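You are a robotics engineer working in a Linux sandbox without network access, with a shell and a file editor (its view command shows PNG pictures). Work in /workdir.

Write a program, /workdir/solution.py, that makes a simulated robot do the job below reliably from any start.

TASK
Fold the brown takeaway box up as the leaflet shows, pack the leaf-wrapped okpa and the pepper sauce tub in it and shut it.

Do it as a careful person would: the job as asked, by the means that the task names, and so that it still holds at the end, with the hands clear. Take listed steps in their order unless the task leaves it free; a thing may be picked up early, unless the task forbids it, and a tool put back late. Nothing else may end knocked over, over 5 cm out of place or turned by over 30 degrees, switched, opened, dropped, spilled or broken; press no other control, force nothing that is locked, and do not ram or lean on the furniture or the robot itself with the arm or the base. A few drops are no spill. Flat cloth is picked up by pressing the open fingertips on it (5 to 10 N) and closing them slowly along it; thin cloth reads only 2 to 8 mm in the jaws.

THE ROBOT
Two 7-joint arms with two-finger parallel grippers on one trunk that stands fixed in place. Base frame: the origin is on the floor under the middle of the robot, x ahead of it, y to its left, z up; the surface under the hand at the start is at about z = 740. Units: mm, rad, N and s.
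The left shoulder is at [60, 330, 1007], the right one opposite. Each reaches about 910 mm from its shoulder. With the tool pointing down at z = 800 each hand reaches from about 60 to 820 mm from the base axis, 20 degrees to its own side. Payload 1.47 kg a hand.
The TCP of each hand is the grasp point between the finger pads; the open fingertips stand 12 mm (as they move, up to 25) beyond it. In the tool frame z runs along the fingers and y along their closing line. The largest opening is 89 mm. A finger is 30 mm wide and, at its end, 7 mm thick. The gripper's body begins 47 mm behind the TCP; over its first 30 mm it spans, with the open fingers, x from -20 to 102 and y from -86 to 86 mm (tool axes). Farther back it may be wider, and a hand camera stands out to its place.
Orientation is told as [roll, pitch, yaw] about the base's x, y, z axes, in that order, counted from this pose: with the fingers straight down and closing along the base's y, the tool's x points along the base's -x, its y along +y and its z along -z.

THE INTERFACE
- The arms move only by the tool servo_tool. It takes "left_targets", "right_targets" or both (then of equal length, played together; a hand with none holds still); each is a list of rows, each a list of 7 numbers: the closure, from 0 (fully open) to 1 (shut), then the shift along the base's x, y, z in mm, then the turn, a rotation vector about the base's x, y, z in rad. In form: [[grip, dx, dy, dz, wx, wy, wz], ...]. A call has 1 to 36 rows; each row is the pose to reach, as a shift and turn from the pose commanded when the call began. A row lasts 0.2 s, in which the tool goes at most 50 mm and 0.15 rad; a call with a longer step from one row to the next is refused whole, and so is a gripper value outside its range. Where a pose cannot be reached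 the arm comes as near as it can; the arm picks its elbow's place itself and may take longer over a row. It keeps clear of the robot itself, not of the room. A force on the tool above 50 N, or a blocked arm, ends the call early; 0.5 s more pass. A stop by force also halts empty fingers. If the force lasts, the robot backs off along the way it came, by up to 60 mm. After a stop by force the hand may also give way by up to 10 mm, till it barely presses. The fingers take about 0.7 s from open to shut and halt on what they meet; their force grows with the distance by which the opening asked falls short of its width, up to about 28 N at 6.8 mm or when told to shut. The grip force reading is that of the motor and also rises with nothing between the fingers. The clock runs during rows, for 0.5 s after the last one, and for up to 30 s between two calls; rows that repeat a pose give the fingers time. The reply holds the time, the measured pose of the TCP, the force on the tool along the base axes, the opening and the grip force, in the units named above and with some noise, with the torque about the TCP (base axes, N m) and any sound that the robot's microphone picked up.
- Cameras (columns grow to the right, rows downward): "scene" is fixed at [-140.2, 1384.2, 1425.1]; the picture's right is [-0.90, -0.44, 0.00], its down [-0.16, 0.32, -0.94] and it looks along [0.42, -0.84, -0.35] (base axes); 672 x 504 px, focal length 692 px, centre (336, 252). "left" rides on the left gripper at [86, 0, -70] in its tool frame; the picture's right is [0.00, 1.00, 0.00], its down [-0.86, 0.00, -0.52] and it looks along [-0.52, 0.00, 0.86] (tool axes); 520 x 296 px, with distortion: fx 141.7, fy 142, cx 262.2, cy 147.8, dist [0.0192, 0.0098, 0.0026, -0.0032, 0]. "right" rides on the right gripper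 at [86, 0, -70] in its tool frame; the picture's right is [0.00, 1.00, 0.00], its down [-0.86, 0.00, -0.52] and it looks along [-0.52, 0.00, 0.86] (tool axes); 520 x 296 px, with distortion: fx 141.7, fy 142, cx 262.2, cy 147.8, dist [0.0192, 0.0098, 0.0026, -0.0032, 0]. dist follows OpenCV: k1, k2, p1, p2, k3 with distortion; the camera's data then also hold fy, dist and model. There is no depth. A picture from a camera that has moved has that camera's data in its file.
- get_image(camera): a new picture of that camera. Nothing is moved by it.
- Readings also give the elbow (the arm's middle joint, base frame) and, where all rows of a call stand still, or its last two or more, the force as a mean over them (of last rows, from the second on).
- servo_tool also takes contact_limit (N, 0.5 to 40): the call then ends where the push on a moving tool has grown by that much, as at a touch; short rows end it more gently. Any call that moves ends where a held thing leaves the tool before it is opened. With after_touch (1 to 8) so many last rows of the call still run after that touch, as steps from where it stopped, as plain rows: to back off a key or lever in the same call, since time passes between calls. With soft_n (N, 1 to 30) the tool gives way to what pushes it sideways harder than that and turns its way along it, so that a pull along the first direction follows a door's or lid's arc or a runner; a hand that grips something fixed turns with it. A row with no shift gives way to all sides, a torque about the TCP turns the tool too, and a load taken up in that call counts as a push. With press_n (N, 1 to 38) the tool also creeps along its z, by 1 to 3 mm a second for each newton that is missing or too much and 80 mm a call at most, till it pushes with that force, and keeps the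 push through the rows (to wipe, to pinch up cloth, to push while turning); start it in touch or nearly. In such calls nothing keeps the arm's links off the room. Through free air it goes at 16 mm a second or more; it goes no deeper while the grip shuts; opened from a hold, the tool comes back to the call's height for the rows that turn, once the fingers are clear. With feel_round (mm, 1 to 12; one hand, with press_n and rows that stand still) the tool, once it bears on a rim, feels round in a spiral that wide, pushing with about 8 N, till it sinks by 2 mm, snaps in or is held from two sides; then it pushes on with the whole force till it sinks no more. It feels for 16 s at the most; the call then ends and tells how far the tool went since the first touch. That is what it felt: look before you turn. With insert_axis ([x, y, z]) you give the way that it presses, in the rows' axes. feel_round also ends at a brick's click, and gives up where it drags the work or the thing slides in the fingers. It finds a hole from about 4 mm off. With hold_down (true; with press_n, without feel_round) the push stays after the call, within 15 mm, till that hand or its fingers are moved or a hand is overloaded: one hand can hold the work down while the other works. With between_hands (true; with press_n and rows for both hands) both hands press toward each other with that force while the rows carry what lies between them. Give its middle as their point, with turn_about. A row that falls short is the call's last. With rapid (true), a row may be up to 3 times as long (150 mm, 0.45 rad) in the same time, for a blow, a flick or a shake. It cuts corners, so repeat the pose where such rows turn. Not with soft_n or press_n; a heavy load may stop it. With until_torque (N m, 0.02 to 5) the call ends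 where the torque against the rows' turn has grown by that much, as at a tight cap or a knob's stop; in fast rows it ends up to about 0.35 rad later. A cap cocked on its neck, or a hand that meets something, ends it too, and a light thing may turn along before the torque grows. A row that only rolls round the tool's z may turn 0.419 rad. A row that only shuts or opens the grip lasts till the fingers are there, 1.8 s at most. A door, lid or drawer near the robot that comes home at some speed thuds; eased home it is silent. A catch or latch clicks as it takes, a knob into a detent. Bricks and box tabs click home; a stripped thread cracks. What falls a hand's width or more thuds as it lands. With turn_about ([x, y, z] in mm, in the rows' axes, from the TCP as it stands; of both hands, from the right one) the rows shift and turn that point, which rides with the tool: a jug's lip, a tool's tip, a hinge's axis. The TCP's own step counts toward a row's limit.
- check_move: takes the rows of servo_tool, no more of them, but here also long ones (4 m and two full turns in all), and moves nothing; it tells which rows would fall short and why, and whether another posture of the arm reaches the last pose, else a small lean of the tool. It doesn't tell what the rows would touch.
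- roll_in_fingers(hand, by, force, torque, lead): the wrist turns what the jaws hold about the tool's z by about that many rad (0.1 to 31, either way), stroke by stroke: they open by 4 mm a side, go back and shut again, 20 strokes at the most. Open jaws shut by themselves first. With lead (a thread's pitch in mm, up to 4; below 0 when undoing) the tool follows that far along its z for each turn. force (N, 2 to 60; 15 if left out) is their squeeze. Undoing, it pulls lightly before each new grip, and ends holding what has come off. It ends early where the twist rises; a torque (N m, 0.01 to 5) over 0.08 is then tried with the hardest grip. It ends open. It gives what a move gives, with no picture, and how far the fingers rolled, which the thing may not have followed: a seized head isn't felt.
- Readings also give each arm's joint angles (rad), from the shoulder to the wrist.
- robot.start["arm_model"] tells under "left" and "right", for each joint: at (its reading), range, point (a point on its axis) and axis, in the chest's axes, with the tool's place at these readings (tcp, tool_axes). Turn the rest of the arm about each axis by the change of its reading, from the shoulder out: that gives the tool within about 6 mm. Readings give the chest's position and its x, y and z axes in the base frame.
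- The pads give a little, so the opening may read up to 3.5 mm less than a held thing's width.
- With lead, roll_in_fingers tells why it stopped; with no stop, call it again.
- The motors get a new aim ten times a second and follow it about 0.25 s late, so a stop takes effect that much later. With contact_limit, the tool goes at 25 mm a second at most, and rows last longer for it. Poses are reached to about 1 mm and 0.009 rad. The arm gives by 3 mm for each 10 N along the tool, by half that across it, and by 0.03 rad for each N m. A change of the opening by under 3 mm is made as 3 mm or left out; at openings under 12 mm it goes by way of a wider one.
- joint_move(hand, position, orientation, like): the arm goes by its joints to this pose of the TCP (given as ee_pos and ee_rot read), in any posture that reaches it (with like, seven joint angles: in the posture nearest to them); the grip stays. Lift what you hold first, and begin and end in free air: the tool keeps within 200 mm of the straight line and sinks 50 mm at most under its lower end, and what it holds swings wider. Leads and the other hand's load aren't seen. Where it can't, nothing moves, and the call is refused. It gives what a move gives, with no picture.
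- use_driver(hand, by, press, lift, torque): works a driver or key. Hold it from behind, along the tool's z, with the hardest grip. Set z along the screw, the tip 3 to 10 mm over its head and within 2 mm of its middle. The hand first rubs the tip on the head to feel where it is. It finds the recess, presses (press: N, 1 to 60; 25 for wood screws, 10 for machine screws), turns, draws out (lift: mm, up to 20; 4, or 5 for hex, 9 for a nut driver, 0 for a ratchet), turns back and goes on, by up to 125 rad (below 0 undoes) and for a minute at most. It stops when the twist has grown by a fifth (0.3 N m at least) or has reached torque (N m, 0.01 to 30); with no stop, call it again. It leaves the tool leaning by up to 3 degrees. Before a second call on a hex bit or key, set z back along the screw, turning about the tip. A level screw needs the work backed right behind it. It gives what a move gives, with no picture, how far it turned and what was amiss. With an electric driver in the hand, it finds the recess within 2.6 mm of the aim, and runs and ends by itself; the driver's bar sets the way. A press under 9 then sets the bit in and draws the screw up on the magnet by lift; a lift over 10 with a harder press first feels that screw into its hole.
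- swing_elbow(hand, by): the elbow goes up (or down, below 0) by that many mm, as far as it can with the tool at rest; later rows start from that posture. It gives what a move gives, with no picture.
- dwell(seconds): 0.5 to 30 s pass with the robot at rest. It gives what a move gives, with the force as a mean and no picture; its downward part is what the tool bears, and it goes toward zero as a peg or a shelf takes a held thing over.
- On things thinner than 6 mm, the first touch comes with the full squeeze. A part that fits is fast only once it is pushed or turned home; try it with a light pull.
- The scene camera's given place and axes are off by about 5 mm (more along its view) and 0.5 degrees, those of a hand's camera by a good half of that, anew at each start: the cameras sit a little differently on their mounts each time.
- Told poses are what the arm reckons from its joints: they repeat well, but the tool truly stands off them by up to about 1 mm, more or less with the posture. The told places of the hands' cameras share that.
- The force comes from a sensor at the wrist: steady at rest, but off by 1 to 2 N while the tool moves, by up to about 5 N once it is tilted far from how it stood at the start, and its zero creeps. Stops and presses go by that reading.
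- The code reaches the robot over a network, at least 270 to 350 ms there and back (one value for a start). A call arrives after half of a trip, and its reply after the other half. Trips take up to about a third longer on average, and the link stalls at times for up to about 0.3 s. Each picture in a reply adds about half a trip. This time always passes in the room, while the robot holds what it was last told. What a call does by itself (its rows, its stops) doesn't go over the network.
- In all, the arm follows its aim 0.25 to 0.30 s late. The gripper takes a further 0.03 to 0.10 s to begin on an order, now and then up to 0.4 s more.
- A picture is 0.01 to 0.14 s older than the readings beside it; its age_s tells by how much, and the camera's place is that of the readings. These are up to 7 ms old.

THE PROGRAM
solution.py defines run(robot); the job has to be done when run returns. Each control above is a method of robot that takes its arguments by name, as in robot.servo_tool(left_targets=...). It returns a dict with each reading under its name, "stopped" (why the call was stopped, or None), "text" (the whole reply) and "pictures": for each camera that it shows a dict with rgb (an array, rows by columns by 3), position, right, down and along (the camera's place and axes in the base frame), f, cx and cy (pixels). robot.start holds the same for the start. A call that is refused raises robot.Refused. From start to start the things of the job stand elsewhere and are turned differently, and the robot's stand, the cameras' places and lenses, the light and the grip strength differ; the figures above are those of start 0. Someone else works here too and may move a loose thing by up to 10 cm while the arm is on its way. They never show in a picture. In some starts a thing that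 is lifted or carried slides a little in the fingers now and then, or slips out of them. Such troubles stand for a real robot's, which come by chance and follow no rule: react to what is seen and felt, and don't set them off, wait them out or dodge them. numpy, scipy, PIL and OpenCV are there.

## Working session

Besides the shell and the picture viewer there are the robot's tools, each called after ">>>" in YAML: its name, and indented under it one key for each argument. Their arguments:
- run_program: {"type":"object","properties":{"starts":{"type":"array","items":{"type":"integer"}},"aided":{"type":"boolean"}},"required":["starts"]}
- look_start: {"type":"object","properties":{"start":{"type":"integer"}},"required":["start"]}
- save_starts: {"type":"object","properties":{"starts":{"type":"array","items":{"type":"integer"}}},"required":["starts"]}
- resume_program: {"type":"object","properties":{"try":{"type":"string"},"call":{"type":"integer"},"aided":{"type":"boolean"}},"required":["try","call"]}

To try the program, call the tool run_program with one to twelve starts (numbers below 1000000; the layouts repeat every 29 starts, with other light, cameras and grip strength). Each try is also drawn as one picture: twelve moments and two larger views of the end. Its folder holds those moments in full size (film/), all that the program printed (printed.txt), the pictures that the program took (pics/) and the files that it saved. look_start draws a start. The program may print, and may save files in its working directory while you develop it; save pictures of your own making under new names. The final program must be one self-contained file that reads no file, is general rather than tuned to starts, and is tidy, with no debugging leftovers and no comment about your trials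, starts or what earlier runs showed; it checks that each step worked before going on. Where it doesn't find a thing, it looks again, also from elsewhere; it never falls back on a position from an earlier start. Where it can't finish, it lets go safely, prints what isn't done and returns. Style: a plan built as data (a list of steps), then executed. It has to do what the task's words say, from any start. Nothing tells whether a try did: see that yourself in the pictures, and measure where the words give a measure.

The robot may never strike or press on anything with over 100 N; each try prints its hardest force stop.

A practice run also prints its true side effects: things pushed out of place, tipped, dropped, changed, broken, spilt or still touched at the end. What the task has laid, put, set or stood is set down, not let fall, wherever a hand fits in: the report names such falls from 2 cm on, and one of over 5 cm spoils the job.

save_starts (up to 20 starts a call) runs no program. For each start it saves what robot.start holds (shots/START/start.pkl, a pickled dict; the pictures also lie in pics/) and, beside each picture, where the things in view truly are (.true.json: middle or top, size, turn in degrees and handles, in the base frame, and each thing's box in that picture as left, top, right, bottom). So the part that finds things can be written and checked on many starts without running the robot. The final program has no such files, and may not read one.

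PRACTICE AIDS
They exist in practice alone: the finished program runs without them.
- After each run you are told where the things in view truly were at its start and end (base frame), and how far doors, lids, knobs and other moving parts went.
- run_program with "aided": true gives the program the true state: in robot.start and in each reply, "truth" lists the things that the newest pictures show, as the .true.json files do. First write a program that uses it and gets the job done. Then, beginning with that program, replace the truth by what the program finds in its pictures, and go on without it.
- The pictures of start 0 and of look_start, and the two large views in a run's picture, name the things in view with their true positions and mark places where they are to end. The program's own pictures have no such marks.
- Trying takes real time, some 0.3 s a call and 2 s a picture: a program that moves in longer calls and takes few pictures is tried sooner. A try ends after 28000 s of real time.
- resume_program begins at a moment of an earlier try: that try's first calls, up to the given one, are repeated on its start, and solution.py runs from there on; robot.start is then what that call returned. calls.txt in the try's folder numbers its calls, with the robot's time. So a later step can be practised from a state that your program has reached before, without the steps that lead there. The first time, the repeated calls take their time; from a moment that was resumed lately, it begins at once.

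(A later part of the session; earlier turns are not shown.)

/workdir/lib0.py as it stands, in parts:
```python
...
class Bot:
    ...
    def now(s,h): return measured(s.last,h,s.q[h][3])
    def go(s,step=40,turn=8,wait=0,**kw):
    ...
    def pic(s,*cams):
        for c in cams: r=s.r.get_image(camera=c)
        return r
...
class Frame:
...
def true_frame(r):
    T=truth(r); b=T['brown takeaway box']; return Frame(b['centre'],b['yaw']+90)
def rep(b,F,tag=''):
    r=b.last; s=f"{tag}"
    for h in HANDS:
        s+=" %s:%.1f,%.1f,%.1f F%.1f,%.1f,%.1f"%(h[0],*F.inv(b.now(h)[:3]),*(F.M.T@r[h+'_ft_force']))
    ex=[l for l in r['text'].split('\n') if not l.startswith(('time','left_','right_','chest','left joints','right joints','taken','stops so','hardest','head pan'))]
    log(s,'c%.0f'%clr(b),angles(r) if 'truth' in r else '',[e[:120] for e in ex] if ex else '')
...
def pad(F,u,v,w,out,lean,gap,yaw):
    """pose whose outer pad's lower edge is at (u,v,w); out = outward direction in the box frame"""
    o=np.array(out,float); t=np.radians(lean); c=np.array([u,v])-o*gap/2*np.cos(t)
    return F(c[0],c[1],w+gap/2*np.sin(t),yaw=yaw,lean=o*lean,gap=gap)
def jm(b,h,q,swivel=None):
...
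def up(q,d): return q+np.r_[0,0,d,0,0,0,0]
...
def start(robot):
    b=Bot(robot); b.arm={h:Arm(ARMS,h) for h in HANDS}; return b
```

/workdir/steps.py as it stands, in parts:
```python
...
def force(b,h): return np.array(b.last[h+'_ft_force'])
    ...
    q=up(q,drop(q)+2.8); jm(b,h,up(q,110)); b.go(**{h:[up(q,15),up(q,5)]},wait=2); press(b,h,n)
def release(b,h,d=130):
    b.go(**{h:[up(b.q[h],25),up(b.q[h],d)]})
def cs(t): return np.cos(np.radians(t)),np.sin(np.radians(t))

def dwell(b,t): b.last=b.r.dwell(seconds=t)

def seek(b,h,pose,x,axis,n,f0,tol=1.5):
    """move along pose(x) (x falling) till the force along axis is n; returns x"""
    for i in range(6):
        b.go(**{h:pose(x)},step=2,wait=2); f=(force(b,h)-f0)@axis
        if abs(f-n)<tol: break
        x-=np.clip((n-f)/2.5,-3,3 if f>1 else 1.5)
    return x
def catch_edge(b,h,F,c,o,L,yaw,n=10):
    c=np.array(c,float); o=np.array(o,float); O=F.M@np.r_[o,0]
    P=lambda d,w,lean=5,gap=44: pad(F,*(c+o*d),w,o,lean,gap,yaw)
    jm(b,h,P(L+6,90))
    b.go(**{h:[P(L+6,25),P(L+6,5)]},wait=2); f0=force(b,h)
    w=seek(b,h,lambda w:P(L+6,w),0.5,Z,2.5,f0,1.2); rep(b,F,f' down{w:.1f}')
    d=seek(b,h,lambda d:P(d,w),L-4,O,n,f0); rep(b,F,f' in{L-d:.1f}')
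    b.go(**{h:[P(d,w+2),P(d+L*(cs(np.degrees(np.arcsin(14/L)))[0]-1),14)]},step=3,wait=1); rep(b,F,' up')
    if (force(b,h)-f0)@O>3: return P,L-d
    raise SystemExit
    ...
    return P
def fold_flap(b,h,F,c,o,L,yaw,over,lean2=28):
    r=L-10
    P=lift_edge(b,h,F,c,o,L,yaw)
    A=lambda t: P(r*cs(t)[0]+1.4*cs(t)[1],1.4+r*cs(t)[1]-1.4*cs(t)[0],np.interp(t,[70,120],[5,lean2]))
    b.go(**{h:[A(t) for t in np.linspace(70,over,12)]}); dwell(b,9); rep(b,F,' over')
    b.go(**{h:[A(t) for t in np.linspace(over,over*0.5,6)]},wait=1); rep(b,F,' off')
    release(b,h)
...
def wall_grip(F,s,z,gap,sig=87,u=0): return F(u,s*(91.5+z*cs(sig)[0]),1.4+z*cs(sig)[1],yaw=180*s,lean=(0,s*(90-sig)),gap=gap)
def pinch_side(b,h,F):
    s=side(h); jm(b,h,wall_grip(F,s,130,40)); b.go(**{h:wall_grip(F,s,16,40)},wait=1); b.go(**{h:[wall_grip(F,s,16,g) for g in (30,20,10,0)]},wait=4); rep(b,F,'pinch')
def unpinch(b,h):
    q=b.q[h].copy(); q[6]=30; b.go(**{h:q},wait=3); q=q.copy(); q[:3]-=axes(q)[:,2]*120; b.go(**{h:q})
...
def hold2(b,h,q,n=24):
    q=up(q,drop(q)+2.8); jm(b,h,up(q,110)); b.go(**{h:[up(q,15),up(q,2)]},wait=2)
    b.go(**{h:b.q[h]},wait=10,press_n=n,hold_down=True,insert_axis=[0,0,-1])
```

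```bash
cd /workdir; cat > M <<'E'
./L | cut -c1-250 | sed -E 's/ (LBE|RBE|LFE|RFE|LS|RS|FW|IW|WT)=(8[5-9]|9[0-3])//g'
E
chmod +x M; ./M
```

```text
/workdir/runs/037_start20/
start l:45.3,182.3,185.4 F-0.0,0.6,0.0 r:-73.5,-0.3,33.4 F-0.7,0.1,-0.3 c187 box=492,231,741,-84,t0 
pinch l:0.6,92.9,18.2 F0.0,0.3,2.4 r:-147.9,-337.1,219.9 F-1.0,0.1,0.0 c303 box=492,232,744,-84,t1 
moved l:-1.5,96.6,138.9 F0.8,0.5,-0.2 r:-236.7,47.4,219.9 F-0.0,0.4,-0.1 c88 box=448,112,742,-5,t0 
hold l:376.0,2.8,150.4 F0.5,0.3,0.3 r:166.0,-0.0,3.0 F-9.1,5.5,26.1 c159 box=451,116,742,-5,t0 
 down0.9 l:295.9,-0.2,2.7 F1.1,-0.8,2.2 r:166.4,-0.3,3.0 F-7.6,5.1,25.7 c56 box=451,117,742,-5,t0 
 in6.2 l:288.9,0.2,2.7 F9.2,0.4,1.4 r:166.5,-0.4,3.0 F-7.6,4.7,25.6 c49 box=451,117,742,-5,t0 
 up l:286.7,0.4,14.8 F9.3,-0.2,-0.8 r:166.5,-0.4,3.0 F-7.8,4.6,25.6 c47 LF=17 box=451,117,742,-5,t0 
 arc35 l:281.9,0.4,25.3 F9.9,0.9,1.8 r:166.5,-0.4,3.0 F-7.6,4.8,25.6 c39 LF=33 box=451,117,742,-5,t0 
 back l:290.7,0.6,2.9 F0.3,-0.2,1.4 r:166.8,-0.5,3.1 F-7.2,4.5,25.4 c52 LF=12 box=451,117,742,-5,t0 
 arc52 l:275.2,0.4,25.8 F8.7,1.5,3.8 r:166.8,-0.5,3.1 F-7.4,4.5,25.2 c33 LF=48 box=451,117,742,-5,t0 
 over l:219.0,-0.0,19.4 F3.6,0.6,5.7 r:167.0,-0.7,3.1 F-6.5,4.1,24.9 c5 LF=172 box=452,117,742,-5,t0 
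 off l:251.8,0.1,37.5 F0.2,0.2,0.3 r:167.1,-0.7,3.1 F-6.4,4.3,25.1 c17 LF=103 box=452,117,742,-5,t0 
flap l:253.5,-0.7,167.4 F0.1,0.3,0.1 r:162.5,2.4,79.9 F0.2,0.7,-0.4 c38 LF=103 box=450,114,742,-5,t0 
hold l:248.0,1.2,167.8 F1.1,0.2,0.1 r:200.0,54.3,4.1 F-10.3,4.0,25.7 c66 LF=103 box=452,119,742,-5,t0 
 down0.0 l:210.0,-114.2,2.5 F1.6,0.5,3.0 r:200.6,54.1,4.1 F-8.6,3.6,25.0 c99 LF=103 box=452,119,742,-5,t0 
 in5.7 l:209.5,-106.5,2.9 F-0.1,-8.3,-0.3 r:200.7,54.2,4.1 F-8.4,3.7,25.0 c91 LF=103 box=452,119,742,-5,t0 
 up l:209.7,-103.6,16.3 F1.6,-9.0,-1.4 r:201.1,54.5,4.1 F-8.0,3.7,24.7 c87 LF=103 RLW=20 box=452,119,742,-5,t0 
 arc35 l:210.1,-93.7,25.0 F0.3,-0.2,0.4 r:201.1,54.4,4.1 F-7.8,3.7,24.5 c76 LF=103 RLW=4 box=452,119,742,-5,t0 
 back l:209.2,-109.1,2.8 F0.1,-0.5,0.5 r:201.2,54.4,4.1 F-7.4,3.7,24.5 c93 LF=103 RLW=4 box=452,120,742,-5,t0 
 arc52 l:211.1,-93.7,29.3 F1.6,-9.2,3.4 r:201.7,55.2,4.2 F-5.8,4.1,24.8 c75 LF=103 RLW=46 box=452,120,742,-5,t0 
 over l:209.9,-38.4,27.7 F0.5,-1.3,2.9 r:201.9,55.0,4.2 F-5.1,3.8,24.6 c49 LF=103 RLW=154 box=452,121,742,-5,t0 
 off l:210.0,-74.5,36.5 F0.2,0.2,0.2 r:202.0,55.0,4.2 F-4.9,3.5,24.5 c60 LF=103 RLW=92 box=452,121,742,-5,t0 
rwing l:211.9,-74.0,166.7 F0.5,-0.4,-0.2 r:196.6,56.8,79.5 F0.1,0.7,-0.1 c72 LF=103 RLW=92 box=452,117,742,-5,t0 
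hold l:254.1,153.7,170.2 F0.6,-0.0,0.2 r:200.1,-45.6,3.8 F-7.9,6.9,26.0 c141 LF=103 RLW=92 box=456,122,742,-5,t0 
 down-0.3 l:210.4,114.3,2.8 F1.4,-1.0,2.3 r:200.6,-46.0,3.9 F-6.3,5.9,25.3 c33 LF=103 RLW=92 box=456,122,742,-5,t0 
 in7.3 l:209.4,105.8,2.2 F1.1,9.1,10.2 r:200.8,-46.1,3.9 F-5.2,4.9,24.6 c27 LF=103 RLW=92 box=456,122,742,-5,t0 
 up l:210.0,98.6,16.3 F0.2,0.2,0.3 r:201.4,-47.4,4.0 F-4.2,2.8,24.6 c27 LF=103 RLW=92 box=457,123,742,-5,t0 
```

```bash
cd /workdir
tail -16 runs/037_start20/calls.txt | tr '\n' ';'
python - <<'E'
s=open('steps.py').read()
a=s.index('def catch_edge'); z=s.index('def fold_flap')
new='''def sync(b,h): b.q[h]=np.r_[b.now(h)[:6],b.q[h][6]]
def catch_edge(b,h,F,c,o,L,yaw,n=12,top=30):
    c=np.array(c,float); o=np.array(o,float); O=F.M@np.r_[o,0]
    P=lambda d,w,lean=5,gap=44: pad(F,*(c+o*d),w,o,lean,gap,yaw)
    jm(b,h,P(L+5,90))
    b.go(**{h:[P(L+5,25),P(L+5,5)]},wait=2); f0=force(b,h)
    w=seek(b,h,lambda w:P(L+5,w),0.5,Z,2.5,f0,1.2); rep(b,F,f' down{w:.1f}')
    rows=[P(L+5,w)]*9+[P(L*cs(t)[0]+5,w+L*cs(t)[1]) for t in np.linspace(0,top,13)[1:]]
    q0=b.q[h].copy()
    b.go(**{h:rows},wait=1,press_n=n,insert_axis=(-O).tolist()); rep(b,F,' up')
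    ok=(force(b,h)-f0)@O>4
    q=b.q[h].copy(); q[:3]+=O*24; b.go(**{h:q},step=8,wait=3); sync(b,h); rep(b,F,' out')
    if not ok: raise SystemExit
    return P
def lift_edge(b,h,F,c,o,L,yaw,upto=52):
    P=catch_edge(b,h,F,c,o,L,yaw)
    b.go(**{h:[P(L+8,L*.3),P(L+8,1.5),P(L+1,1.5)]},step=10,wait=1); rep(b,F,' back')
    arc=lambda t: P(L*cs(t)[0]-np.interp(t,[12,20,35,60],[3,7,7,3]),max(1.5,(L-3)*cs(t)[1]-8))
    b.go(**{h:[arc(t) for t in np.arange(16,upto+1,4)]}); rep(b,F,f' arc{upto}')
    return P
'''
s=s[:a]+new+s[z:]
s=s.replace("""def release(b,h,d=130):
    b.go(**{h:[up(b.q[h],25),up(b.q[h],d)]})""","""def release(b,h,d=130):
    b.go(**{h:[up(b.q[h],35),up(b.q[h],d)]},wait=2); sync(b,h)""")
s+='''def pinch_front(b,h,F,v=0,lean=0,yaw=-90):
    Q=lambda w,g: F(-73.2,v,w,yaw=yaw,lean=(0,lean),gap=g)
    jm(b,h,Q(130,40)); b.go(**{h:Q(22,40)},wait=1); b.go(**{h:[Q(22,g) for g in (30,20,10,0)]},wait=4)
def chain(bw,l,s,off=0):
    """point at s along the lid, off towards its inner face"""
    a,c=np.array(cs(bw)),np.array(cs(bw+l)); return np.array([76.6,1.5])+49.9*a+s*c+off*np.array([-c[1],c[0]])
'''
open('steps.py','w').write(s)
E
cat > e.py <<'E'
def run(robot):
    b=start(robot); F=true_frame(b.last); rep(b,F,'start')
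    fold_flap(b,'left',F,(210,87),(0,1),43,180,155); release(b,'right',130); F=true_frame(b.last); rep(b,F,'lwing')
    b.go(left=F(260,150,170,yaw=180))
    pinch_front(b,'right',F); F=true_frame(b.last); rep(b,F,'pinch')
    def W(bw,gap,off=15):
        u,w=chain(bw,0,88,off); return F(u,86.5,w,yaw=0+360,lean=(35-bw,0),gap=gap)
    def W(bw,gap,off=15):
        u,w=chain(bw,0,88,off); return F(u,86.5,w,yaw=180,lean=(30-bw,0),gap=gap)
    jm(b,'left',W(0,30,100)); b.go(left=W(0,30),wait=1); b.go(left=W(0,0),wait=4); rep(b,F,'wing')
    for a in (20,40,60,70):
        b.go(left=[W(t,0) for t in np.linspace(a-10,a,3)],step=10,turn=4,wait=1); rep(b,F,f'bw{a}')
    dwell(b,8); b.go(left=[W(t,0) for t in (60,50,42)],step=10,turn=4,wait=1); b.go(left=W(42,30),wait=3); b.go(left=[W(42,30,100),up(W(42,30,100),60)]); rep(b,F,'off'); b.pic('scene')
E
./B
```

```text
197 504.4 s servo_tool;198 506.1 s servo_tool;199 507.8 s servo_tool;200 509.9 s servo_tool;201 511.6 s joint_move;202 513.6 s servo_tool;203 516.8 s servo_tool;204 519.7 s joint_move;205 521.8 s servo_tool;206 523.7 s servo_tool;207 525.6 s servo_tool;208 527.0 s servo_tool;209 529.6 s servo_tool;210 531.2 s servo_tool;211 532.8 s servo_tool;212 535.1 s servo_tool;
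```

>>> resume_program:
  try: "037_start20"
  call: 203
  aided: true

```text
start 20: the program ran to its end; ended at 607 s after 32 calls; force stops 0; side effects: order box front is still touched; order box inner is still touched; picture: runs/038_start20/film.png
truly, at the start (base frame, mm): brown takeaway box middle [411.0, 222.0, 741.0], turned -59.0 degrees; leaf-wrapped okpa middle [367.0, -87.0, 765.0], turned -25.0 degrees; brown takeaway box inside top [412.0, 223.0, 743.0], turned -59.0 degrees; pepper sauce tub middle [326.0, -164.0, 764.0], turned -28.0 degrees; serving board middle [347.0, -124.0, 744.0], turned -28.0 degrees; brown takeaway box right front ear middle [383.0, 69.0, 741.0], turned to -0.0 degrees (shut 90.0, open 0.0); box leaflet middle [703.0, -167.0, 873.0], turned -86.0 degrees; brown takeaway box right side middle [471.0, 122.0, 741.0], turned to 0.0 degrees (shut 90.0, open 0.0); brown takeaway box front wall middle [323.0, 170.0, 741.0], turned to -0.0 degrees (shut 90.0, open 0.0); brown takeaway box back wall middle [498.0, 275.0, 741.0], turned to -0.0 degrees (shut 90.0, open 0.0); brown takeaway box left side middle [350.0, 322.0, 741.0], turned to 0.0 degrees (shut 90.0, open 0.0); brown takeaway box wall top middle [299.0, 155.0, 741.0], turned to -0.0 degrees (shut 90.0, open 0.0); brown takeaway box left front ear middle [263.0, 269.0, 741.0], turned to -0.0 degrees (shut 90.0, open 0.0); brown takeaway box left back ear middle [437.0, 374.0, 741.0], turned to 0.0 degrees (shut 90.0, open 0.0); brown takeaway box inner wall middle [275.0, 140.0, 741.0], turned to -0.0 degrees (shut 90.0, open 0.0); brown takeaway box right back ear middle [557.0, 175.0, 741.0], turned to 0.0 degrees (shut 90.0, open 0.0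)
truly, at the end (base frame, mm): brown takeaway box middle [457.0, 120.0, 741.0], turned -4.0 degrees; leaf-wrapped okpa middle [367.0, -87.0, 765.0], turned -25.0 degrees; brown takeaway box inside top [458.0, 122.0, 743.0], turned -4.0 degrees; pepper sauce tub middle [326.0, -164.0, 764.0], turned -28.0 degrees; brown takeaway box wall top middle [452.0, 47.0, 792.0], turned to 85.6 degrees (shut 90.0, open 0.0); brown takeaway box inner wall middle [452.0, 50.0, 767.0], turned to 94.9 degrees (shut 90.0, open 0.0); brown takeaway box front wall middle [452.0, 43.0, 767.0], turned to 89.6 degrees (shut 90.0, open 0.0); brown takeaway box left front ear middle [390.0, 51.0, 767.0], turned to 89.6 degrees (shut 90.0, open 0.0); brown takeaway box left side middle [366.0, 126.0, 767.0], turned to 89.0 degrees (shut 90.0, open 0.0); brown takeaway box right side middle [549.0, 113.0, 767.0], turned to 89.0 degrees (shut 90.0, open 0.0); brown takeaway box left back ear middle [399.0, 198.0, 767.0], turned to 88.8 degrees (shut 90.0, open 0.0); brown takeaway box right back ear middle [526.0, 190.0, 767.0], turned to 87.6 degrees (shut 90.0, open 0.0); brown takeaway box back wall middle [464.0, 218.0, 753.0], turned to 27.9 degrees (shut 90.0, open 0.0); brown takeaway box left lid wing middle [383.0, 304.0, 816.0], turned to 88.1 degrees (shut 90.0, open 0.0); serving board middle [347.0, -124.0, 744.0], turned -28.0 degrees; brown takeaway box lid flap middle [474.0, 354.0, 846.0], turned to 103.0 degrees (shut 90.0, open 0.0)
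truly, parts that move: brown takeaway box right front ear turns from 90 (shut) to 0 (open) degrees: -0 at the start, -0 to -0 on the way, -0 at the end; brown takeaway box right side turns from 90 (shut) to 0 (open) degrees: 0 at the start, 0 to 89 on the way, 89 at the end; brown takeaway box front wall turns from 90 (shut) to 0 (open) degrees: -0 at the start, -0 to 90.5 on the way, 89.6 at the end; brown takeaway box back wall turns from 90 (shut) to 0 (open) degrees: -0 at the start, -0.2 to 66 on the way, 27.9 at the end; brown takeaway box left side turns from 90 (shut) to 0 (open) degrees: 0 at the start, 0 to 89.1 on the way, 89 at the end; brown takeaway box wall top turns from 90 (shut) to 0 (open) degrees: -0 at the start, -0 to 86.7 on the way, 85.6 at the end; brown takeaway box left front ear turns from 90 (shut) to 0 (open) degrees: -0 at the start, -0 to 89.6 on the way, 89.6 at the end; brown takeaway box left back ear turns from 90 (shut) to 0 (open) degrees: 0 at the start, 0 to 88.9 on the way, 88.8 at the end
```

```bash
cd /workdir; ./M
```

```text
/workdir/runs/038_start20/
start l:254.0,153.6,170.0 F0.6,-0.0,0.2 r:200.2,-45.7,3.8 F-7.9,6.9,26.0 c141 LF=103 RLW=92 box=456,122,742,-5,t0 
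 down-0.5 l:210.0,113.0,2.6 F1.3,-1.1,2.4 r:200.7,-46.1,3.9 F-6.3,5.9,25.3 c32 LF=103 RLW=92 box=456,122,742,-5,t0 
 up l:209.4,96.2,20.3 F0.7,10.2,0.3 r:201.6,-51.0,3.7 F-1.5,-0.3,25.3 c28 LLW=26 LF=103 RLW=92 box=462,123,742,-5,t0 
 out l:209.6,113.2,22.9 F-0.2,-0.4,0.0 r:201.6,-51.0,3.7 F-1.8,0.0,25.5 c35 LLW=7 LF=103 RLW=92 box=462,123,742,-5,t0 
 back l:210.6,109.3,3.6 F0.1,-0.2,-0.1 r:201.6,-51.0,3.8 F-1.4,0.1,25.5 c32 LLW=7 LF=103 RLW=92 box=462,123,742,-5,t0 
 arc52 l:210.4,93.7,23.8 F0.5,11.1,2.1 r:201.6,-51.1,3.8 F-1.3,-0.4,25.2 c28 LLW=35 LF=103 RLW=92 box=462,123,742,-5,t0 
 over l:210.4,38.5,28.8 F-1.1,1.1,3.5 r:201.7,-51.3,3.8 F-0.4,-1.3,24.8 c27 LLW=148 LF=103 RLW=92 box=462,123,742,-5,t0 
 off l:210.0,74.0,36.4 F0.2,0.2,-0.2 r:201.7,-51.3,3.8 F-0.8,-0.9,25.0 c28 LLW=88 LF=103 RLW=92 box=462,123,742,-5,t0 
lwing l:215.0,71.0,166.4 F0.5,-0.2,-0.1 r:196.8,-43.5,104.5 F0.8,0.3,-0.1 c34 LLW=88 LF=103 RLW=92 box=457,119,742,-4,t0 
pinch l:258.7,149.6,169.4 F0.5,-0.1,0.4 r:-73.8,-0.3,22.0 F0.6,-0.3,2.1 c268 IW=94 LLW=88 LF=103 RLW=92 box=457,120,742,-4,t0 
wing l:215.1,85.7,16.5 F-0.1,-0.3,0.8 r:-73.5,-0.3,21.9 F1.1,0.9,2.6 c242 IW=94 LLW=90 LF=103 RLW=92 box=457,120,741,-4,t0 
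bw20 l:202.0,86.6,61.8 F2.8,0.1,-1.3 r:-74.2,-0.5,22.1 F-1.1,0.7,3.5 c212 BW=12 IW=94 LLW=90 L=7 LF=103 RLW=92 box=457,120,744,-4,t1 
bw40 l:173.8,86.8,101.2 F2.8,-0.2,-1.3 r:-75.0,-1.0,22.1 F-2.1,0.6,3.7 c121 BW=32 IW=94 LLW=90 L=7 LF=103 RLW=92 box=457,119,743,-4,t1 
bw60 l:133.5,86.7,128.0 F3.4,0.0,-0.4 r:-74.8,-0.9,22.1 F-1.7,-0.1,3.4 c21 BW=54 IW=95 LLW=90 L=6 LF=103 RLW=92 box=458,119,742,-4,t1 
bw70 l:110.6,86.4,136.0 F3.1,-0.1,-0.6 r:-74.6,-0.9,22.1 F-1.2,-0.6,3.1 c-10 BW=65 IW=95 LLW=90 L=5 LF=103 RLW=92 box=458,119,742,-4,t0 
off l:112.1,86.3,228.1 F-0.5,-0.6,-0.1 r:-73.9,-0.4,22.2 F0.4,0.6,2.8 c92 BW=28 IW=95 LLW=88 LF=103 RLW=92 box=457,120,742,-4,t0 
```

```bash
cd /workdir; tail -2 runs/038_start20/calls.txt | tr '\n' ';'
cat > e.py <<'E'
def run(robot):
    b=start(robot); F=true_frame(b.last); rep(b,F,'start')
    q=b.q['right'].copy(); q[6]=30; b.go(right=q,wait=3); b.go(right=up(q,70)); F=true_frame(b.last)
    q=F(-75,0,54,yaw=-90,lean=(-35,0)); b.go(right=[up(q,40),up(q,3)],wait=3); b.go(right=b.q['right'],wait=8,press_n=10,hold_down=True,insert_axis=[0,0,-1]); F=true_frame(b.last); rep(b,F,'hold')
    def T(bw,l,lean,off=-4,s=122):
        u,w=chain(bw,l,s,off); return F(u,0,w,yaw=90,lean=(lean,0))
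    jm(b,'left',F(330,0,200,yaw=90,lean=(50,0))); b.go(left=[F(310,0,70,yaw=90,lean=(60,0)),F(260,0,45,yaw=90,lean=(60,0)),T(20,0,60)],step=15); rep(b,F,'under')
    path=[(35,3,55),(50,5,50),(65,6,45),(80,8,40),(88,15,35),(90,30,30),(90,45,25),(90,55,22),(90,65,20),(90,72,18)]
    for bw,l,lean in path:
        b.go(left=T(bw,l,lean),step=10,turn=4,wait=1); rep(b,F,f'{bw},{l}')
    b.pic('scene')
    b.go(right=[F(-85,0,85,yaw=-90,lean=(-35,0)),F(-200,0,140,yaw=-90,lean=(-25,0))]); rep(b,F,'free')
    for l in (78,83,87,90,92):
        b.go(left=T(90,l,10,-2),step=5,turn=4,wait=2); rep(b,F,f'90,{l}')
    dwell(b,9); rep(b,F,'dwell')
    for d in (4,10,25,60):
        b.go(left=up(T(90,90,10),d),step=5,wait=3); rep(b,F,f'up{d}')
    dwell(b,9); b.pic('left'); rep(b,F,'dwell')
E
./B
```

```text
234 606.0 s servo_tool;235 606.4 s get_image;
```

>>> resume_program:
  try: "038_start20"
  call: 234
  aided: true

```text
start 20: the program ran to its end; ended at 685 s after 31 calls; force stops 0; side effects: order box lid is still touched; picture: runs/039_start20/film.png
truly, at the start (base frame, mm): brown takeaway box middle [411.0, 222.0, 741.0], turned -59.0 degrees; leaf-wrapped okpa middle [367.0, -87.0, 765.0], turned -25.0 degrees; brown takeaway box inside top [412.0, 223.0, 743.0], turned -59.0 degrees; pepper sauce tub middle [326.0, -164.0, 764.0], turned -28.0 degrees; serving board middle [347.0, -124.0, 744.0], turned -28.0 degrees; brown takeaway box right front ear middle [383.0, 69.0, 741.0], turned to -0.0 degrees (shut 90.0, open 0.0); box leaflet middle [703.0, -167.0, 873.0], turned -86.0 degrees; brown takeaway box right side middle [471.0, 122.0, 741.0], turned to 0.0 degrees (shut 90.0, open 0.0); brown takeaway box front wall middle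 [323.0, 170.0, 741.0], turned to -0.0 degrees (shut 90.0, open 0.0); brown takeaway box back wall middle [498.0, 275.0, 741.0], turned to -0.0 degrees (shut 90.0, open 0.0); brown takeaway box left side middle [350.0, 322.0, 741.0], turned to 0.0 degrees (shut 90.0, open 0.0); brown takeaway box wall top middle [299.0, 155.0, 741.0], turned to -0.0 degrees (shut 90.0, open 0.0); brown takeaway box left front ear middle [263.0, 269.0, 741.0], turned to -0.0 degrees (shut 90.0, open 0.0); brown takeaway box left back ear middle [437.0, 374.0, 741.0], turned to 0.0 degrees (shut 90.0, open 0.0); brown takeaway box inner wall middle [275.0, 140.0, 741.0], turned to -0.0 degrees (shut 90.0, open 0.0); brown takeaway box right back ear middle [557.0, 175.0, 741.0], turned to 0.0 degrees (shut 90.0, open 0.0)
truly, at the end (base frame, mm): brown takeaway box middle [460.0, 127.0, 741.0], turned -4.0 degrees; leaf-wrapped okpa middle [367.0, -87.0, 765.0], turned -25.0 degrees; brown takeaway box inside top [460.0, 129.0, 743.0], turned -4.0 degrees; pepper sauce tub middle [326.0, -164.0, 764.0], turned -28.0 degrees; brown takeaway box lid flap middle [456.0, 75.0, 833.0], turned to 102.8 degrees (shut 90.0, open 0.0); brown takeaway box lid middle [461.0, 143.0, 822.0], turned to 70.0 degrees (shut 90.0, open 0.0); brown takeaway box wall top middle [454.0, 54.0, 792.0], turned to 83.4 degrees (shut 90.0, open 0.0); brown takeaway box inner wall middle [454.0, 57.0, 768.0], turned to 95.7 degrees (shut 90.0, open 0.0); brown takeaway box front wall middle [454.0, 50.0, 767.0], turned to 89.5 degrees (shut 90.0, open 0.0); brown takeaway box left lid wing middle [373.0, 139.0, 806.0], turned to 88.0 degrees (shut 90.0, open 0.0); brown takeaway box right lid wing middle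 [546.0, 126.0, 806.0], turned to 91.6 degrees (shut 90.0, open 0.0); brown takeaway box right front ear middle [516.0, 49.0, 767.0], turned to 89.6 degrees (shut 90.0, open 0.0); brown takeaway box left side middle [368.0, 134.0, 767.0], turned to 89.4 degrees (shut 90.0, open 0.0); brown takeaway box right side middle [551.0, 120.0, 767.0], turned to 89.4 degrees (shut 90.0, open 0.0); brown takeaway box back wall middle [466.0, 206.0, 767.0], turned to 84.5 degrees (shut 90.0, open 0.0); serving board middle [347.0, -124.0, 744.0], turned -28.0 degrees
truly, parts that move: brown takeaway box right front ear turns from 90 (shut) to 0 (open) degrees: -0 at the start, -0 to 89.6 on the way, 89.6 at the end; brown takeaway box right side turns from 90 (shut) to 0 (open) degrees: 0 at the start, 0 to 89.5 on the way, 89.4 at the end; brown takeaway box front wall turns from 90 (shut) to 0 (open) degrees: -0 at the start, -0 to 90.5 on the way, 89.5 at the end; brown takeaway box back wall turns from 90 (shut) to 0 (open) degrees: -0 at the start, -0.1 to 90.5 on the way, 84.5 at the end; brown takeaway box left side turns from 90 (shut) to 0 (open) degrees: 0 at the start, 0 to 89.5 on the way, 89.4 at the end; brown takeaway box wall top turns from 90 (shut) to 0 (open) degrees: -0 at the start, -0 to 86.5 on the way, 83.4 at the end; brown takeaway box left front ear turns from 90 (shut) to 0 (open) degrees: -0 at the start, -0 to -0 on the way, -0 at the end; brown takeaway box left back ear turns from 90 (shut) to 0 (open) degrees: 0 at the start, 0 to 90 on the way, 89.2 at the end
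```

```bash
cd /workdir; ./M
```

```text
/workdir/runs/039_start20/
start l:112.1,86.2,228.0 F-0.5,-0.6,-0.1 r:-73.9,-0.4,21.9 F0.4,0.6,2.8 c92 BW=28 IW=95 LLW=88 LF=103 box=457,120,742,-4,t0 
hold l:111.2,87.5,228.1 F-0.2,-0.7,0.3 r:-76.3,0.4,51.9 F-0.5,2.4,10.2 c195 BW=28 IW=95 LLW=88 LF=103 WT=84 box=458,121,741,-4,t0 
under l:239.2,0.5,55.9 F0.9,0.1,0.3 r:-76.5,0.8,38.1 F-1.6,1.6,9.8 c306 BW=28 IW=96 LLW=88 LF=103 RLW=92 WT=84 box=458,127,741,-4,t0 
35,3 l:216.6,0.3,102.0 F0.3,-0.1,0.6 r:-76.6,0.8,38.1 F-1.5,1.7,9.8 c286 BW=40 IW=96 LLW=88 L=2 LF=103 RLW=92 WT=84 box=458,128,741,-4,t0 
50,5 l:181.8,0.3,137.2 F1.2,0.5,0.3 r:-76.6,0.7,38.1 F-1.6,1.7,9.5 c253 BW=54 IW=96 LLW=88 L=4 LF=103 RLW=92 WT=84 box=458,128,742,-4,t0 
65,6 l:141.5,-0.4,161.1 F1.0,0.1,0.0 r:-76.9,0.6,38.0 F-2.3,1.7,9.9 c213 BW=67 IW=96 LLW=88 L=7 LF=103 RLW=92 WT=84 box=459,128,743,-4,t1 
80,8 l:93.6,-0.3,173.1 F1.0,-0.2,-0.2 r:-77.1,0.4,38.1 F-2.4,1.6,9.8 c168 BW=82 IW=96 LLW=88 L=8 LF=103 RLW=92 WT=84 box=459,128,743,-4,t1 
88,15 l:55.6,-0.1,171.6 F1.1,-0.0,0.5 r:-77.2,0.3,38.1 F-2.1,1.3,9.1 c129 BW=90 IW=96 LLW=88 L=13 LF=103 RLW=92 WT=84 box=459,128,744,-4,t2 
90,30 l:18.8,-0.4,159.3 F1.8,-0.2,0.5 r:-77.5,-0.1,38.0 F-3.0,1.3,9.4 c91 BW=90 IW=96 LLW=88 L=30 LF=103 RLW=92 WT=84 box=459,128,745,-4,t2 
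90,45 l:-6.7,-0.3,140.8 F1.0,-0.0,0.2 r:-76.9,-0.3,38.0 F-1.4,0.6,9.3 c61 BW=90 IW=96 LLW=88 L=45 LF=103 RLW=92 WT=84 box=459,128,744,-4,t2 
90,55 l:-20.8,-0.3,124.8 F1.2,-0.4,0.8 r:-76.8,-0.2,37.9 F-1.0,0.5,9.2 c46 BW=90 IW=96 LLW=88 L=55 LF=103 RLW=92 WT=84 box=459,128,743,-4,t1 
90,65 l:-32.2,-0.3,106.6 F0.5,-0.1,1.2 r:-76.4,-0.3,37.7 F-0.2,0.5,9.2 c32 BW=90 IW=96 LLW=88 L=65 LF=103 RLW=92 WT=84 box=459,128,741,-4,t0 
90,72 l:-38.3,-0.5,93.0 F1.4,-0.5,1.1 r:-76.6,-0.3,37.6 F-0.7,0.4,8.6 c19 BW=90 IW=96 LLW=88 L=71 LF=103 RLW=92 WT=84 box=459,129,742,-4,t0 
free l:-37.8,-0.5,92.8 F0.4,-0.6,0.5 r:-200.7,1.0,119.8 F0.3,0.5,-0.2 c114 BW=90 IW=96 LLW=88 L=71 LF=103 RLW=92 WT=84 box=459,128,741,-4,t0 
90,78 l:-42.4,-1.3,79.4 F0.2,0.0,0.6 r:-201.1,0.7,120.0 F0.5,0.0,0.1 c99 BW=90 IW=96 LLW=88 L=78 LF=103 RLW=92 WT=84 box=460,126,741,-4,t0 
90,83 l:-43.8,-0.4,68.6 F0.3,0.3,0.7 r:-201.1,0.6,120.0 F0.5,0.0,0.1 c97 BW=90 IW=96 LLW=88 L=83 LF=103 RLW=92 WT=84 box=460,125,741,-4,t0 
90,87 l:-44.5,-0.8,59.9 F-0.5,-0.3,0.9 r:-201.1,0.7,120.0 F0.6,-0.1,0.1 c99 BW=90 IW=96 LLW=88 L=87 LF=103 RLW=92 WT=84 box=460,125,741,-4,t0 
90,90 l:-45.1,-0.4,53.5 F1.0,-0.2,1.2 r:-201.1,0.7,120.0 F0.6,-0.1,0.0 c98 BW=90 IW=96 LLW=88 L=90 LF=103 RLW=92 WT=84 box=460,125,741,-4,t0 
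90,92 l:-44.8,-0.4,49.2 F0.1,-0.9,1.2 r:-201.1,0.7,120.0 F0.6,0.0,0.0 c101 BW=90 IW=96 LLW=88 L=92 LF=103 RLW=92 WT=84 box=460,126,741,-4,t0 
dwell l:-44.7,-0.3,49.1 F0.7,-0.6,0.9 r:-201.1,0.7,120.0 F0.5,-0.1,0.2 c101 BW=90 IW=96 LLW=88 L=92 LF=103 RLW=92 WT=84 box=460,126,741,-4,t0 
up4 l:-44.9,-0.5,59.4 F0.1,-0.4,0.7 r:-201.0,0.7,120.0 F0.7,0.0,0.2 c98 BW=89 IW=96 LLW=88 L=89 LF=103 RLW=92 WT=84 box=460,126,741,-4,t0 
up10 l:-44.7,-0.6,65.3 F0.1,-0.1,1.0 r:-201.1,0.7,120.0 F0.6,-0.1,0.0 c98 BW=88 IW=96 LLW=88 L=87 LF=103 RLW=92 WT=84 box=460,126,741,-4,t0 
up25 l:-45.1,-0.7,80.5 F0.1,0.1,0.5 r:-201.1,0.7,120.0 F0.5,0.0,0.0 c95 BW=86 IW=96 LLW=88 L=82 LF=103 RLW=92 WT=84 box=460,127,741,-4,t0 
up60 l:-44.8,-0.3,115.1 F0.4,-0.5,0.1 r:-201.1,0.7,120.0 F0.4,-0.1,0.1 c91 BW=84 IW=96 LLW=88 L=70 LF=103 RLW=92 WT=83 box=460,127,741,-4,t0 
dwell l:-44.7,-0.3,115.0 F0.4,-0.4,0.1 r:-201.1,0.7,120.0 F0.5,0.1,0.3 c91 BW=84 IW=96 LLW=88 L=70 LF=103 RLW=92 WT=83 box=460,127,741,-4,t0 
```

```bash
cd /workdir
python - <<'E'
s=open('steps.py').read()
s=s.replace("n=12,top=30","n=10,top=32")
s+='''def crease_back(b,F,sig=0):
    def W(bw,gap,off=15):
        u,w=chain(bw,0,88,0); p=np.array([u,87,w]); n=np.array([-cs(bw)[1],0,cs(bw)[0]]); d=n*cs(sig)[0]+Y*cs(sig)[1]
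        q=F(*(p+d*off),yaw=180,lean=(30-bw,sig),gap=gap); return q
    jm(b,'left',W(0,30,100)); b.go(left=W(0,30),wait=1); b.go(left=W(0,0),wait=4); rep(b,F,'wing')
    b.go(left=[W(t,0) for t in np.linspace(0,65,14)],step=10,turn=4,wait=1); rep(b,F,f'bw')
    dwell(b,8); b.go(left=[W(t,0) for t in (60,50,40)],step=10,turn=4,wait=1); b.go(left=W(38,30),wait=3); b.go(left=[W(38,30,100),up(W(38,30,100),60)]); rep(b,F,'off')
'''
open('steps.py','w').write(s)
E
cat > e.py <<'E'
def run(robot):
    b=start(robot); F=true_frame(b.last); rep(b,F,'start')
    q=b.q['right'].copy(); q[6]=30; b.go(right=q,wait=3); b.go(right=[up(q,60),F(-73,-150,170,yaw=-90,lean=(0,-20))])
    jm(b,'right',Frame((380,-120),0)(0,0,220,yaw=-90))
    F=true_frame(b.last); pinch_side(b,'left',F)
    b.go(left=[wall_grip(F,1,20,0),wall_grip(Frame((450,200),45),1,20,0),wall_grip(Frame((450,110),85),1,17,0)],step=15,turn=4,wait=2); unpinch(b,'left')
    F=true_frame(b.last); rep(b,F,'moved')
    jm(b,'left',F(380,0,150,yaw=90,gap=44))
    hold2(b,'right',F(165,0,0,yaw=-90,lean=(-25,0)),30); F=true_frame(b.last); rep(b,F,'hold')
    fold_flap(b,'left',F,(269.7,0),(1,0),42.3,90,128); release(b,'right',130); F=true_frame(b.last); rep(b,F,'flap')
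    hold2(b,'right',F(200,55,0,yaw=-90,lean=(-30,5)),30); F=true_frame(b.last); rep(b,F,'hold')
    fold_flap(b,'left',F,(205,-87),(0,-1),43,180,120); release(b,'right',130); F=true_frame(b.last); rep(b,F,'rwing')
    b.go(left=F(260,150,170,yaw=180))
    hold2(b,'right',F(200,-45,0,yaw=-90,lean=(-30,-5)),30); F=true_frame(b.last); rep(b,F,'hold')
    fold_flap(b,'left',F,(205,87),(0,1),43,180,120); release(b,'right',130); F=true_frame(b.last); rep(b,F,'lwing')
    b.go(left=F(260,150,170,yaw=180))
    pinch_front(b,'right',F); F=true_frame(b.last); rep(b,F,'pinch'); crease_back(b,F,20)
E
./B
```

```text
(no output)
```

>>> resume_program:
  try: "036_start20"
  call: 148
  aided: true

```text
start 20: the program ran to its end; ended at 482 s after 40 calls; force stops 0; side effects: order box lid is still touched; picture: runs/040_start20/film.png
truly, at the start (base frame, mm): brown takeaway box middle [411.0, 222.0, 741.0], turned -59.0 degrees; leaf-wrapped okpa middle [367.0, -87.0, 765.0], turned -25.0 degrees; brown takeaway box inside top [412.0, 223.0, 743.0], turned -59.0 degrees; pepper sauce tub middle [326.0, -164.0, 764.0], turned -28.0 degrees; serving board middle [347.0, -124.0, 744.0], turned -28.0 degrees; brown takeaway box right front ear middle [383.0, 69.0, 741.0], turned to -0.0 degrees (shut 90.0, open 0.0); box leaflet middle [703.0, -167.0, 873.0], turned -86.0 degrees; brown takeaway box right side middle [471.0, 122.0, 741.0], turned to 0.0 degrees (shut 90.0, open 0.0); brown takeaway box front wall middle [323.0, 170.0, 741.0], turned to -0.0 degrees (shut 90.0, open 0.0); brown takeaway box back wall middle [498.0, 275.0, 741.0], turned to -0.0 degrees (shut 90.0, open 0.0); brown takeaway box left side middle [350.0, 322.0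, 741.0], turned to 0.0 degrees (shut 90.0, open 0.0); brown takeaway box wall top middle [299.0, 155.0, 741.0], turned to -0.0 degrees (shut 90.0, open 0.0); brown takeaway box left front ear middle [263.0, 269.0, 741.0], turned to -0.0 degrees (shut 90.0, open 0.0); brown takeaway box left back ear middle [437.0, 374.0, 741.0], turned to 0.0 degrees (shut 90.0, open 0.0); brown takeaway box inner wall middle [275.0, 140.0, 741.0], turned to -0.0 degrees (shut 90.0, open 0.0); brown takeaway box right back ear middle [557.0, 175.0, 741.0], turned to 0.0 degrees (shut 90.0, open 0.0)
truly, at the end (base frame, mm): brown takeaway box middle [452.0, 120.0, 742.0], turned -5.0 degrees; leaf-wrapped okpa middle [367.0, -87.0, 765.0], turned -25.0 degrees; pepper sauce tub middle [326.0, -164.0, 764.0], turned -28.0 degrees; brown takeaway box right lid wing middle [576.0, 311.0, 744.0], turned to 6.4 degrees (shut 90.0, open 0.0); brown takeaway box left lid wing middle [365.0, 331.0, 742.0], turned to 0.8 degrees (shut 90.0, open 0.0); brown takeaway box lid middle [470.0, 318.0, 741.0], turned to 0.1 degrees (shut 90.0, open 0.0); brown takeaway box lid flap middle [477.0, 395.0, 761.0], turned to 73.9 degrees (shut 90.0, open 0.0); brown takeaway box back wall middle [461.0, 222.0, 741.0], turned to -0.1 degrees (shut 90.0, open 0.0); brown takeaway box left back ear middle [395.0, 200.0, 767.0], turned to 88.9 degrees (shut 90.0, open 0.0); brown takeaway box left side middle [361.0, 129.0, 767.0], turned to 89.0 degrees (shut 90.0, open 0.0); brown takeaway box right side middle [544.0, 112.0, 767.0], turned to 89.0 degrees (shut 90.0, open 0.0); brown takeaway box inner wall middle [446.0, 51.0, 767.0], turned to 92.6 degrees (shut 90.0, open 0.0); brown takeaway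 box wall top middle [445.0, 47.0, 792.0], turned to 86.5 degrees (shut 90.0, open 0.0); brown takeaway box front wall middle [445.0, 44.0, 767.0], turned to 89.4 degrees (shut 90.0, open 0.0); serving board middle [347.0, -124.0, 744.0], turned -28.0 degrees
truly, parts that move: brown takeaway box right front ear turns from 90 (shut) to 0 (open) degrees: -0 at the start, -0 to -0 on the way, -0 at the end; brown takeaway box right side turns from 90 (shut) to 0 (open) degrees: 0 at the start, 0 to 89 on the way, 89 at the end; brown takeaway box front wall turns from 90 (shut) to 0 (open) degrees: -0 at the start, -0 to 89.4 on the way, 89.4 at the end; brown takeaway box back wall turns from 90 (shut) to 0 (open) degrees: -0 at the start, -0.1 to 0.2 on the way, -0.1 at the end; brown takeaway box left side turns from 90 (shut) to 0 (open) degrees: 0 at the start, 0 to 89.1 on the way, 89 at the end; brown takeaway box wall top turns from 90 (shut) to 0 (open) degrees: -0 at the start, -0 to 86.7 on the way, 86.5 at the end; brown takeaway box left front ear turns from 90 (shut) to 0 (open) degrees: -0 at the start, -0 to -0 on the way, -0 at the end; brown takeaway box left back ear turns from 90 (shut) to 0 (open) degrees: 0 at the start, 0 to 88.9 on the way, 88.9 at the end
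```

```bash
cd /workdir; ./M | grep -v -E '^ (down|back|out)'; tail -1 runs/040_start20/calls.txt
```

```text
/workdir/runs/040_start20/
start l:45.3,182.3,185.4 F-0.0,0.6,0.0 r:-73.5,-0.3,33.4 F-0.7,0.1,-0.3 c187 box=492,231,741,-84,t0 
pinch l:0.6,92.9,18.2 F0.0,0.3,2.4 r:-147.9,-337.1,219.9 F-1.0,0.1,0.0 c303 box=492,232,744,-84,t1 
moved l:-2.6,96.7,138.6 F0.5,-0.1,0.0 r:-236.8,47.3,219.9 F0.2,0.5,-0.3 c86 box=448,112,742,-5,t0 
hold l:375.3,3.1,150.3 F0.4,-0.3,0.2 r:166.3,-0.2,3.1 F-10.7,6.0,29.7 c158 box=451,116,742,-5,t0 
 up l:282.1,0.1,24.9 F9.2,0.5,1.3 r:167.0,-0.7,3.1 F-9.1,5.1,29.3 c40 LF=33 box=451,117,742,-5,t0 
 arc52 l:274.7,0.7,26.9 F7.9,1.5,3.7 r:167.2,-0.8,3.1 F-8.0,4.4,28.4 c31 LF=50 box=451,117,742,-5,t0 
 over l:232.7,0.4,39.1 F2.5,-1.3,2.2 r:167.4,-1.0,3.1 F-8.0,4.5,28.4 c18 LF=126 box=451,117,742,-5,t0 
 off l:263.2,0.9,31.9 F0.3,-0.2,-0.1 r:167.4,-1.0,3.1 F-8.2,4.8,29.8 c20 LF=74 box=451,117,742,-5,t0 
flap l:264.4,-1.2,161.2 F0.3,0.0,0.0 r:161.8,1.9,106.9 F0.2,0.5,-0.1 c27 LF=74 box=450,115,742,-5,t0 
hold l:259.7,1.0,161.8 F0.1,-0.2,0.0 r:201.2,54.2,4.3 F-12.6,4.8,31.0 c67 LF=74 box=452,119,742,-5,t0 
 up l:205.2,-94.2,24.0 F0.2,-0.4,0.2 r:202.5,54.1,4.4 F-9.6,4.2,29.6 c76 LF=74 RLW=6 box=452,120,742,-5,t0 
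188 481.8 s servo_tool
```

```bash
cd /workdir; tail -9 runs/040_start20/calls.txt | tr '\n' ';'; sed -i 's/    if not ok: raise SystemExit/    if not ok: log("pass 1 lost")/' steps.py
python - <<'E'
s=open('e.py').read().split('\n')
i=[k for k,l in enumerate(s) if "(205,-87)" in l][0]
open('e.py','w').write('\n'.join(s[:2]+s[i:]))
E
./B
```

```text
180 461.4 s servo_tool;181 464.5 s servo_tool;182 467.5 s joint_move;183 469.4 s servo_tool;184 471.3 s servo_tool;185 472.8 s servo_tool;186 474.3 s servo_tool;187 479.6 s servo_tool;188 481.8 s servo_tool;
```

>>> resume_program:
  try: "040_start20"
  call: 181
  aided: true

```text
start 20: the program ran to its end; ended at 599 s after 45 calls; force stops 0; side effects: order box front is still touched; order box inner is still touched; picture: runs/041_start20/film.png
truly, at the start (base frame, mm): brown takeaway box middle [411.0, 222.0, 741.0], turned -59.0 degrees; leaf-wrapped okpa middle [367.0, -87.0, 765.0], turned -25.0 degrees; brown takeaway box inside top [412.0, 223.0, 743.0], turned -59.0 degrees; pepper sauce tub middle [326.0, -164.0, 764.0], turned -28.0 degrees; serving board middle [347.0, -124.0, 744.0], turned -28.0 degrees; brown takeaway box right front ear middle [383.0, 69.0, 741.0], turned to -0.0 degrees (shut 90.0, open 0.0); box leaflet middle [703.0, -167.0, 873.0], turned -86.0 degrees; brown takeaway box right side middle [471.0, 122.0, 741.0], turned to 0.0 degrees (shut 90.0, open 0.0); brown takeaway box front wall middle [323.0, 170.0, 741.0], turned to -0.0 degrees (shut 90.0, open 0.0); brown takeaway box back wall middle [498.0, 275.0, 741.0], turned to -0.0 degrees (shut 90.0, open 0.0); brown takeaway box left side middle [350.0, 322.0, 741.0], turned to 0.0 degrees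 (shut 90.0, open 0.0); brown takeaway box wall top middle [299.0, 155.0, 741.0], turned to -0.0 degrees (shut 90.0, open 0.0); brown takeaway box left front ear middle [263.0, 269.0, 741.0], turned to -0.0 degrees (shut 90.0, open 0.0); brown takeaway box left back ear middle [437.0, 374.0, 741.0], turned to 0.0 degrees (shut 90.0, open 0.0); brown takeaway box inner wall middle [275.0, 140.0, 741.0], turned to -0.0 degrees (shut 90.0, open 0.0); brown takeaway box right back ear middle [557.0, 175.0, 741.0], turned to 0.0 degrees (shut 90.0, open 0.0)
truly, at the end (base frame, mm): brown takeaway box middle [455.0, 120.0, 742.0], turned -4.0 degrees; leaf-wrapped okpa middle [367.0, -87.0, 765.0], turned -25.0 degrees; brown takeaway box inside top [456.0, 121.0, 743.0], turned -4.0 degrees; pepper sauce tub middle [326.0, -164.0, 764.0], turned -28.0 degrees; brown takeaway box wall top middle [450.0, 46.0, 792.0], turned to 85.9 degrees (shut 90.0, open 0.0); brown takeaway box inner wall middle [450.0, 49.0, 767.0], turned to 94.6 degrees (shut 90.0, open 0.0); brown takeaway box front wall middle [450.0, 43.0, 767.0], turned to 89.6 degrees (shut 90.0, open 0.0); brown takeaway box left front ear middle [388.0, 51.0, 767.0], turned to 89.6 degrees (shut 90.0, open 0.0); brown takeaway box right side middle [547.0, 113.0, 767.0], turned to 89.1 degrees (shut 90.0, open 0.0); brown takeaway box left side middle [364.0, 126.0, 767.0], turned to 89.1 degrees (shut 90.0, open 0.0); brown takeaway box left back ear middle [397.0, 198.0, 767.0], turned to 88.8 degrees (shut 90.0, open 0.0); brown takeaway box right back ear middle [524.0, 189.0, 767.0], turned to 87.1 degrees (shut 90.0, open 0.0); brown takeaway box back wall middle [462.0, 219.0, 752.0], turned to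 24.4 degrees (shut 90.0, open 0.0); brown takeaway box left lid wing middle [373.0, 310.0, 808.0], turned to 62.0 degrees (shut 90.0, open 0.0); serving board middle [347.0, -124.0, 744.0], turned -28.0 degrees; brown takeaway box lid middle [469.0, 307.0, 791.0], turned to -0.5 degrees (shut 90.0, open 0.0)
truly, parts that move: brown takeaway box right front ear turns from 90 (shut) to 0 (open) degrees: -0 at the start, -0 to -0 on the way, -0 at the end; brown takeaway box right side turns from 90 (shut) to 0 (open) degrees: 0 at the start, 0 to 89.1 on the way, 89.1 at the end; brown takeaway box front wall turns from 90 (shut) to 0 (open) degrees: -0 at the start, -0 to 90.3 on the way, 89.6 at the end; brown takeaway box back wall turns from 90 (shut) to 0 (open) degrees: -0 at the start, -0.2 to 58.5 on the way, 24.4 at the end; brown takeaway box left side turns from 90 (shut) to 0 (open) degrees: 0 at the start, 0 to 89.1 on the way, 89.1 at the end; brown takeaway box wall top turns from 90 (shut) to 0 (open) degrees: -0 at the start, -0 to 86.7 on the way, 85.9 at the end; brown takeaway box left front ear turns from 90 (shut) to 0 (open) degrees: -0 at the start, -0 to 89.6 on the way, 89.6 at the end; brown takeaway box left back ear turns from 90 (shut) to 0 (open) degrees: 0 at the start, 0 to 88.9 on the way, 88.8 at the end
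```

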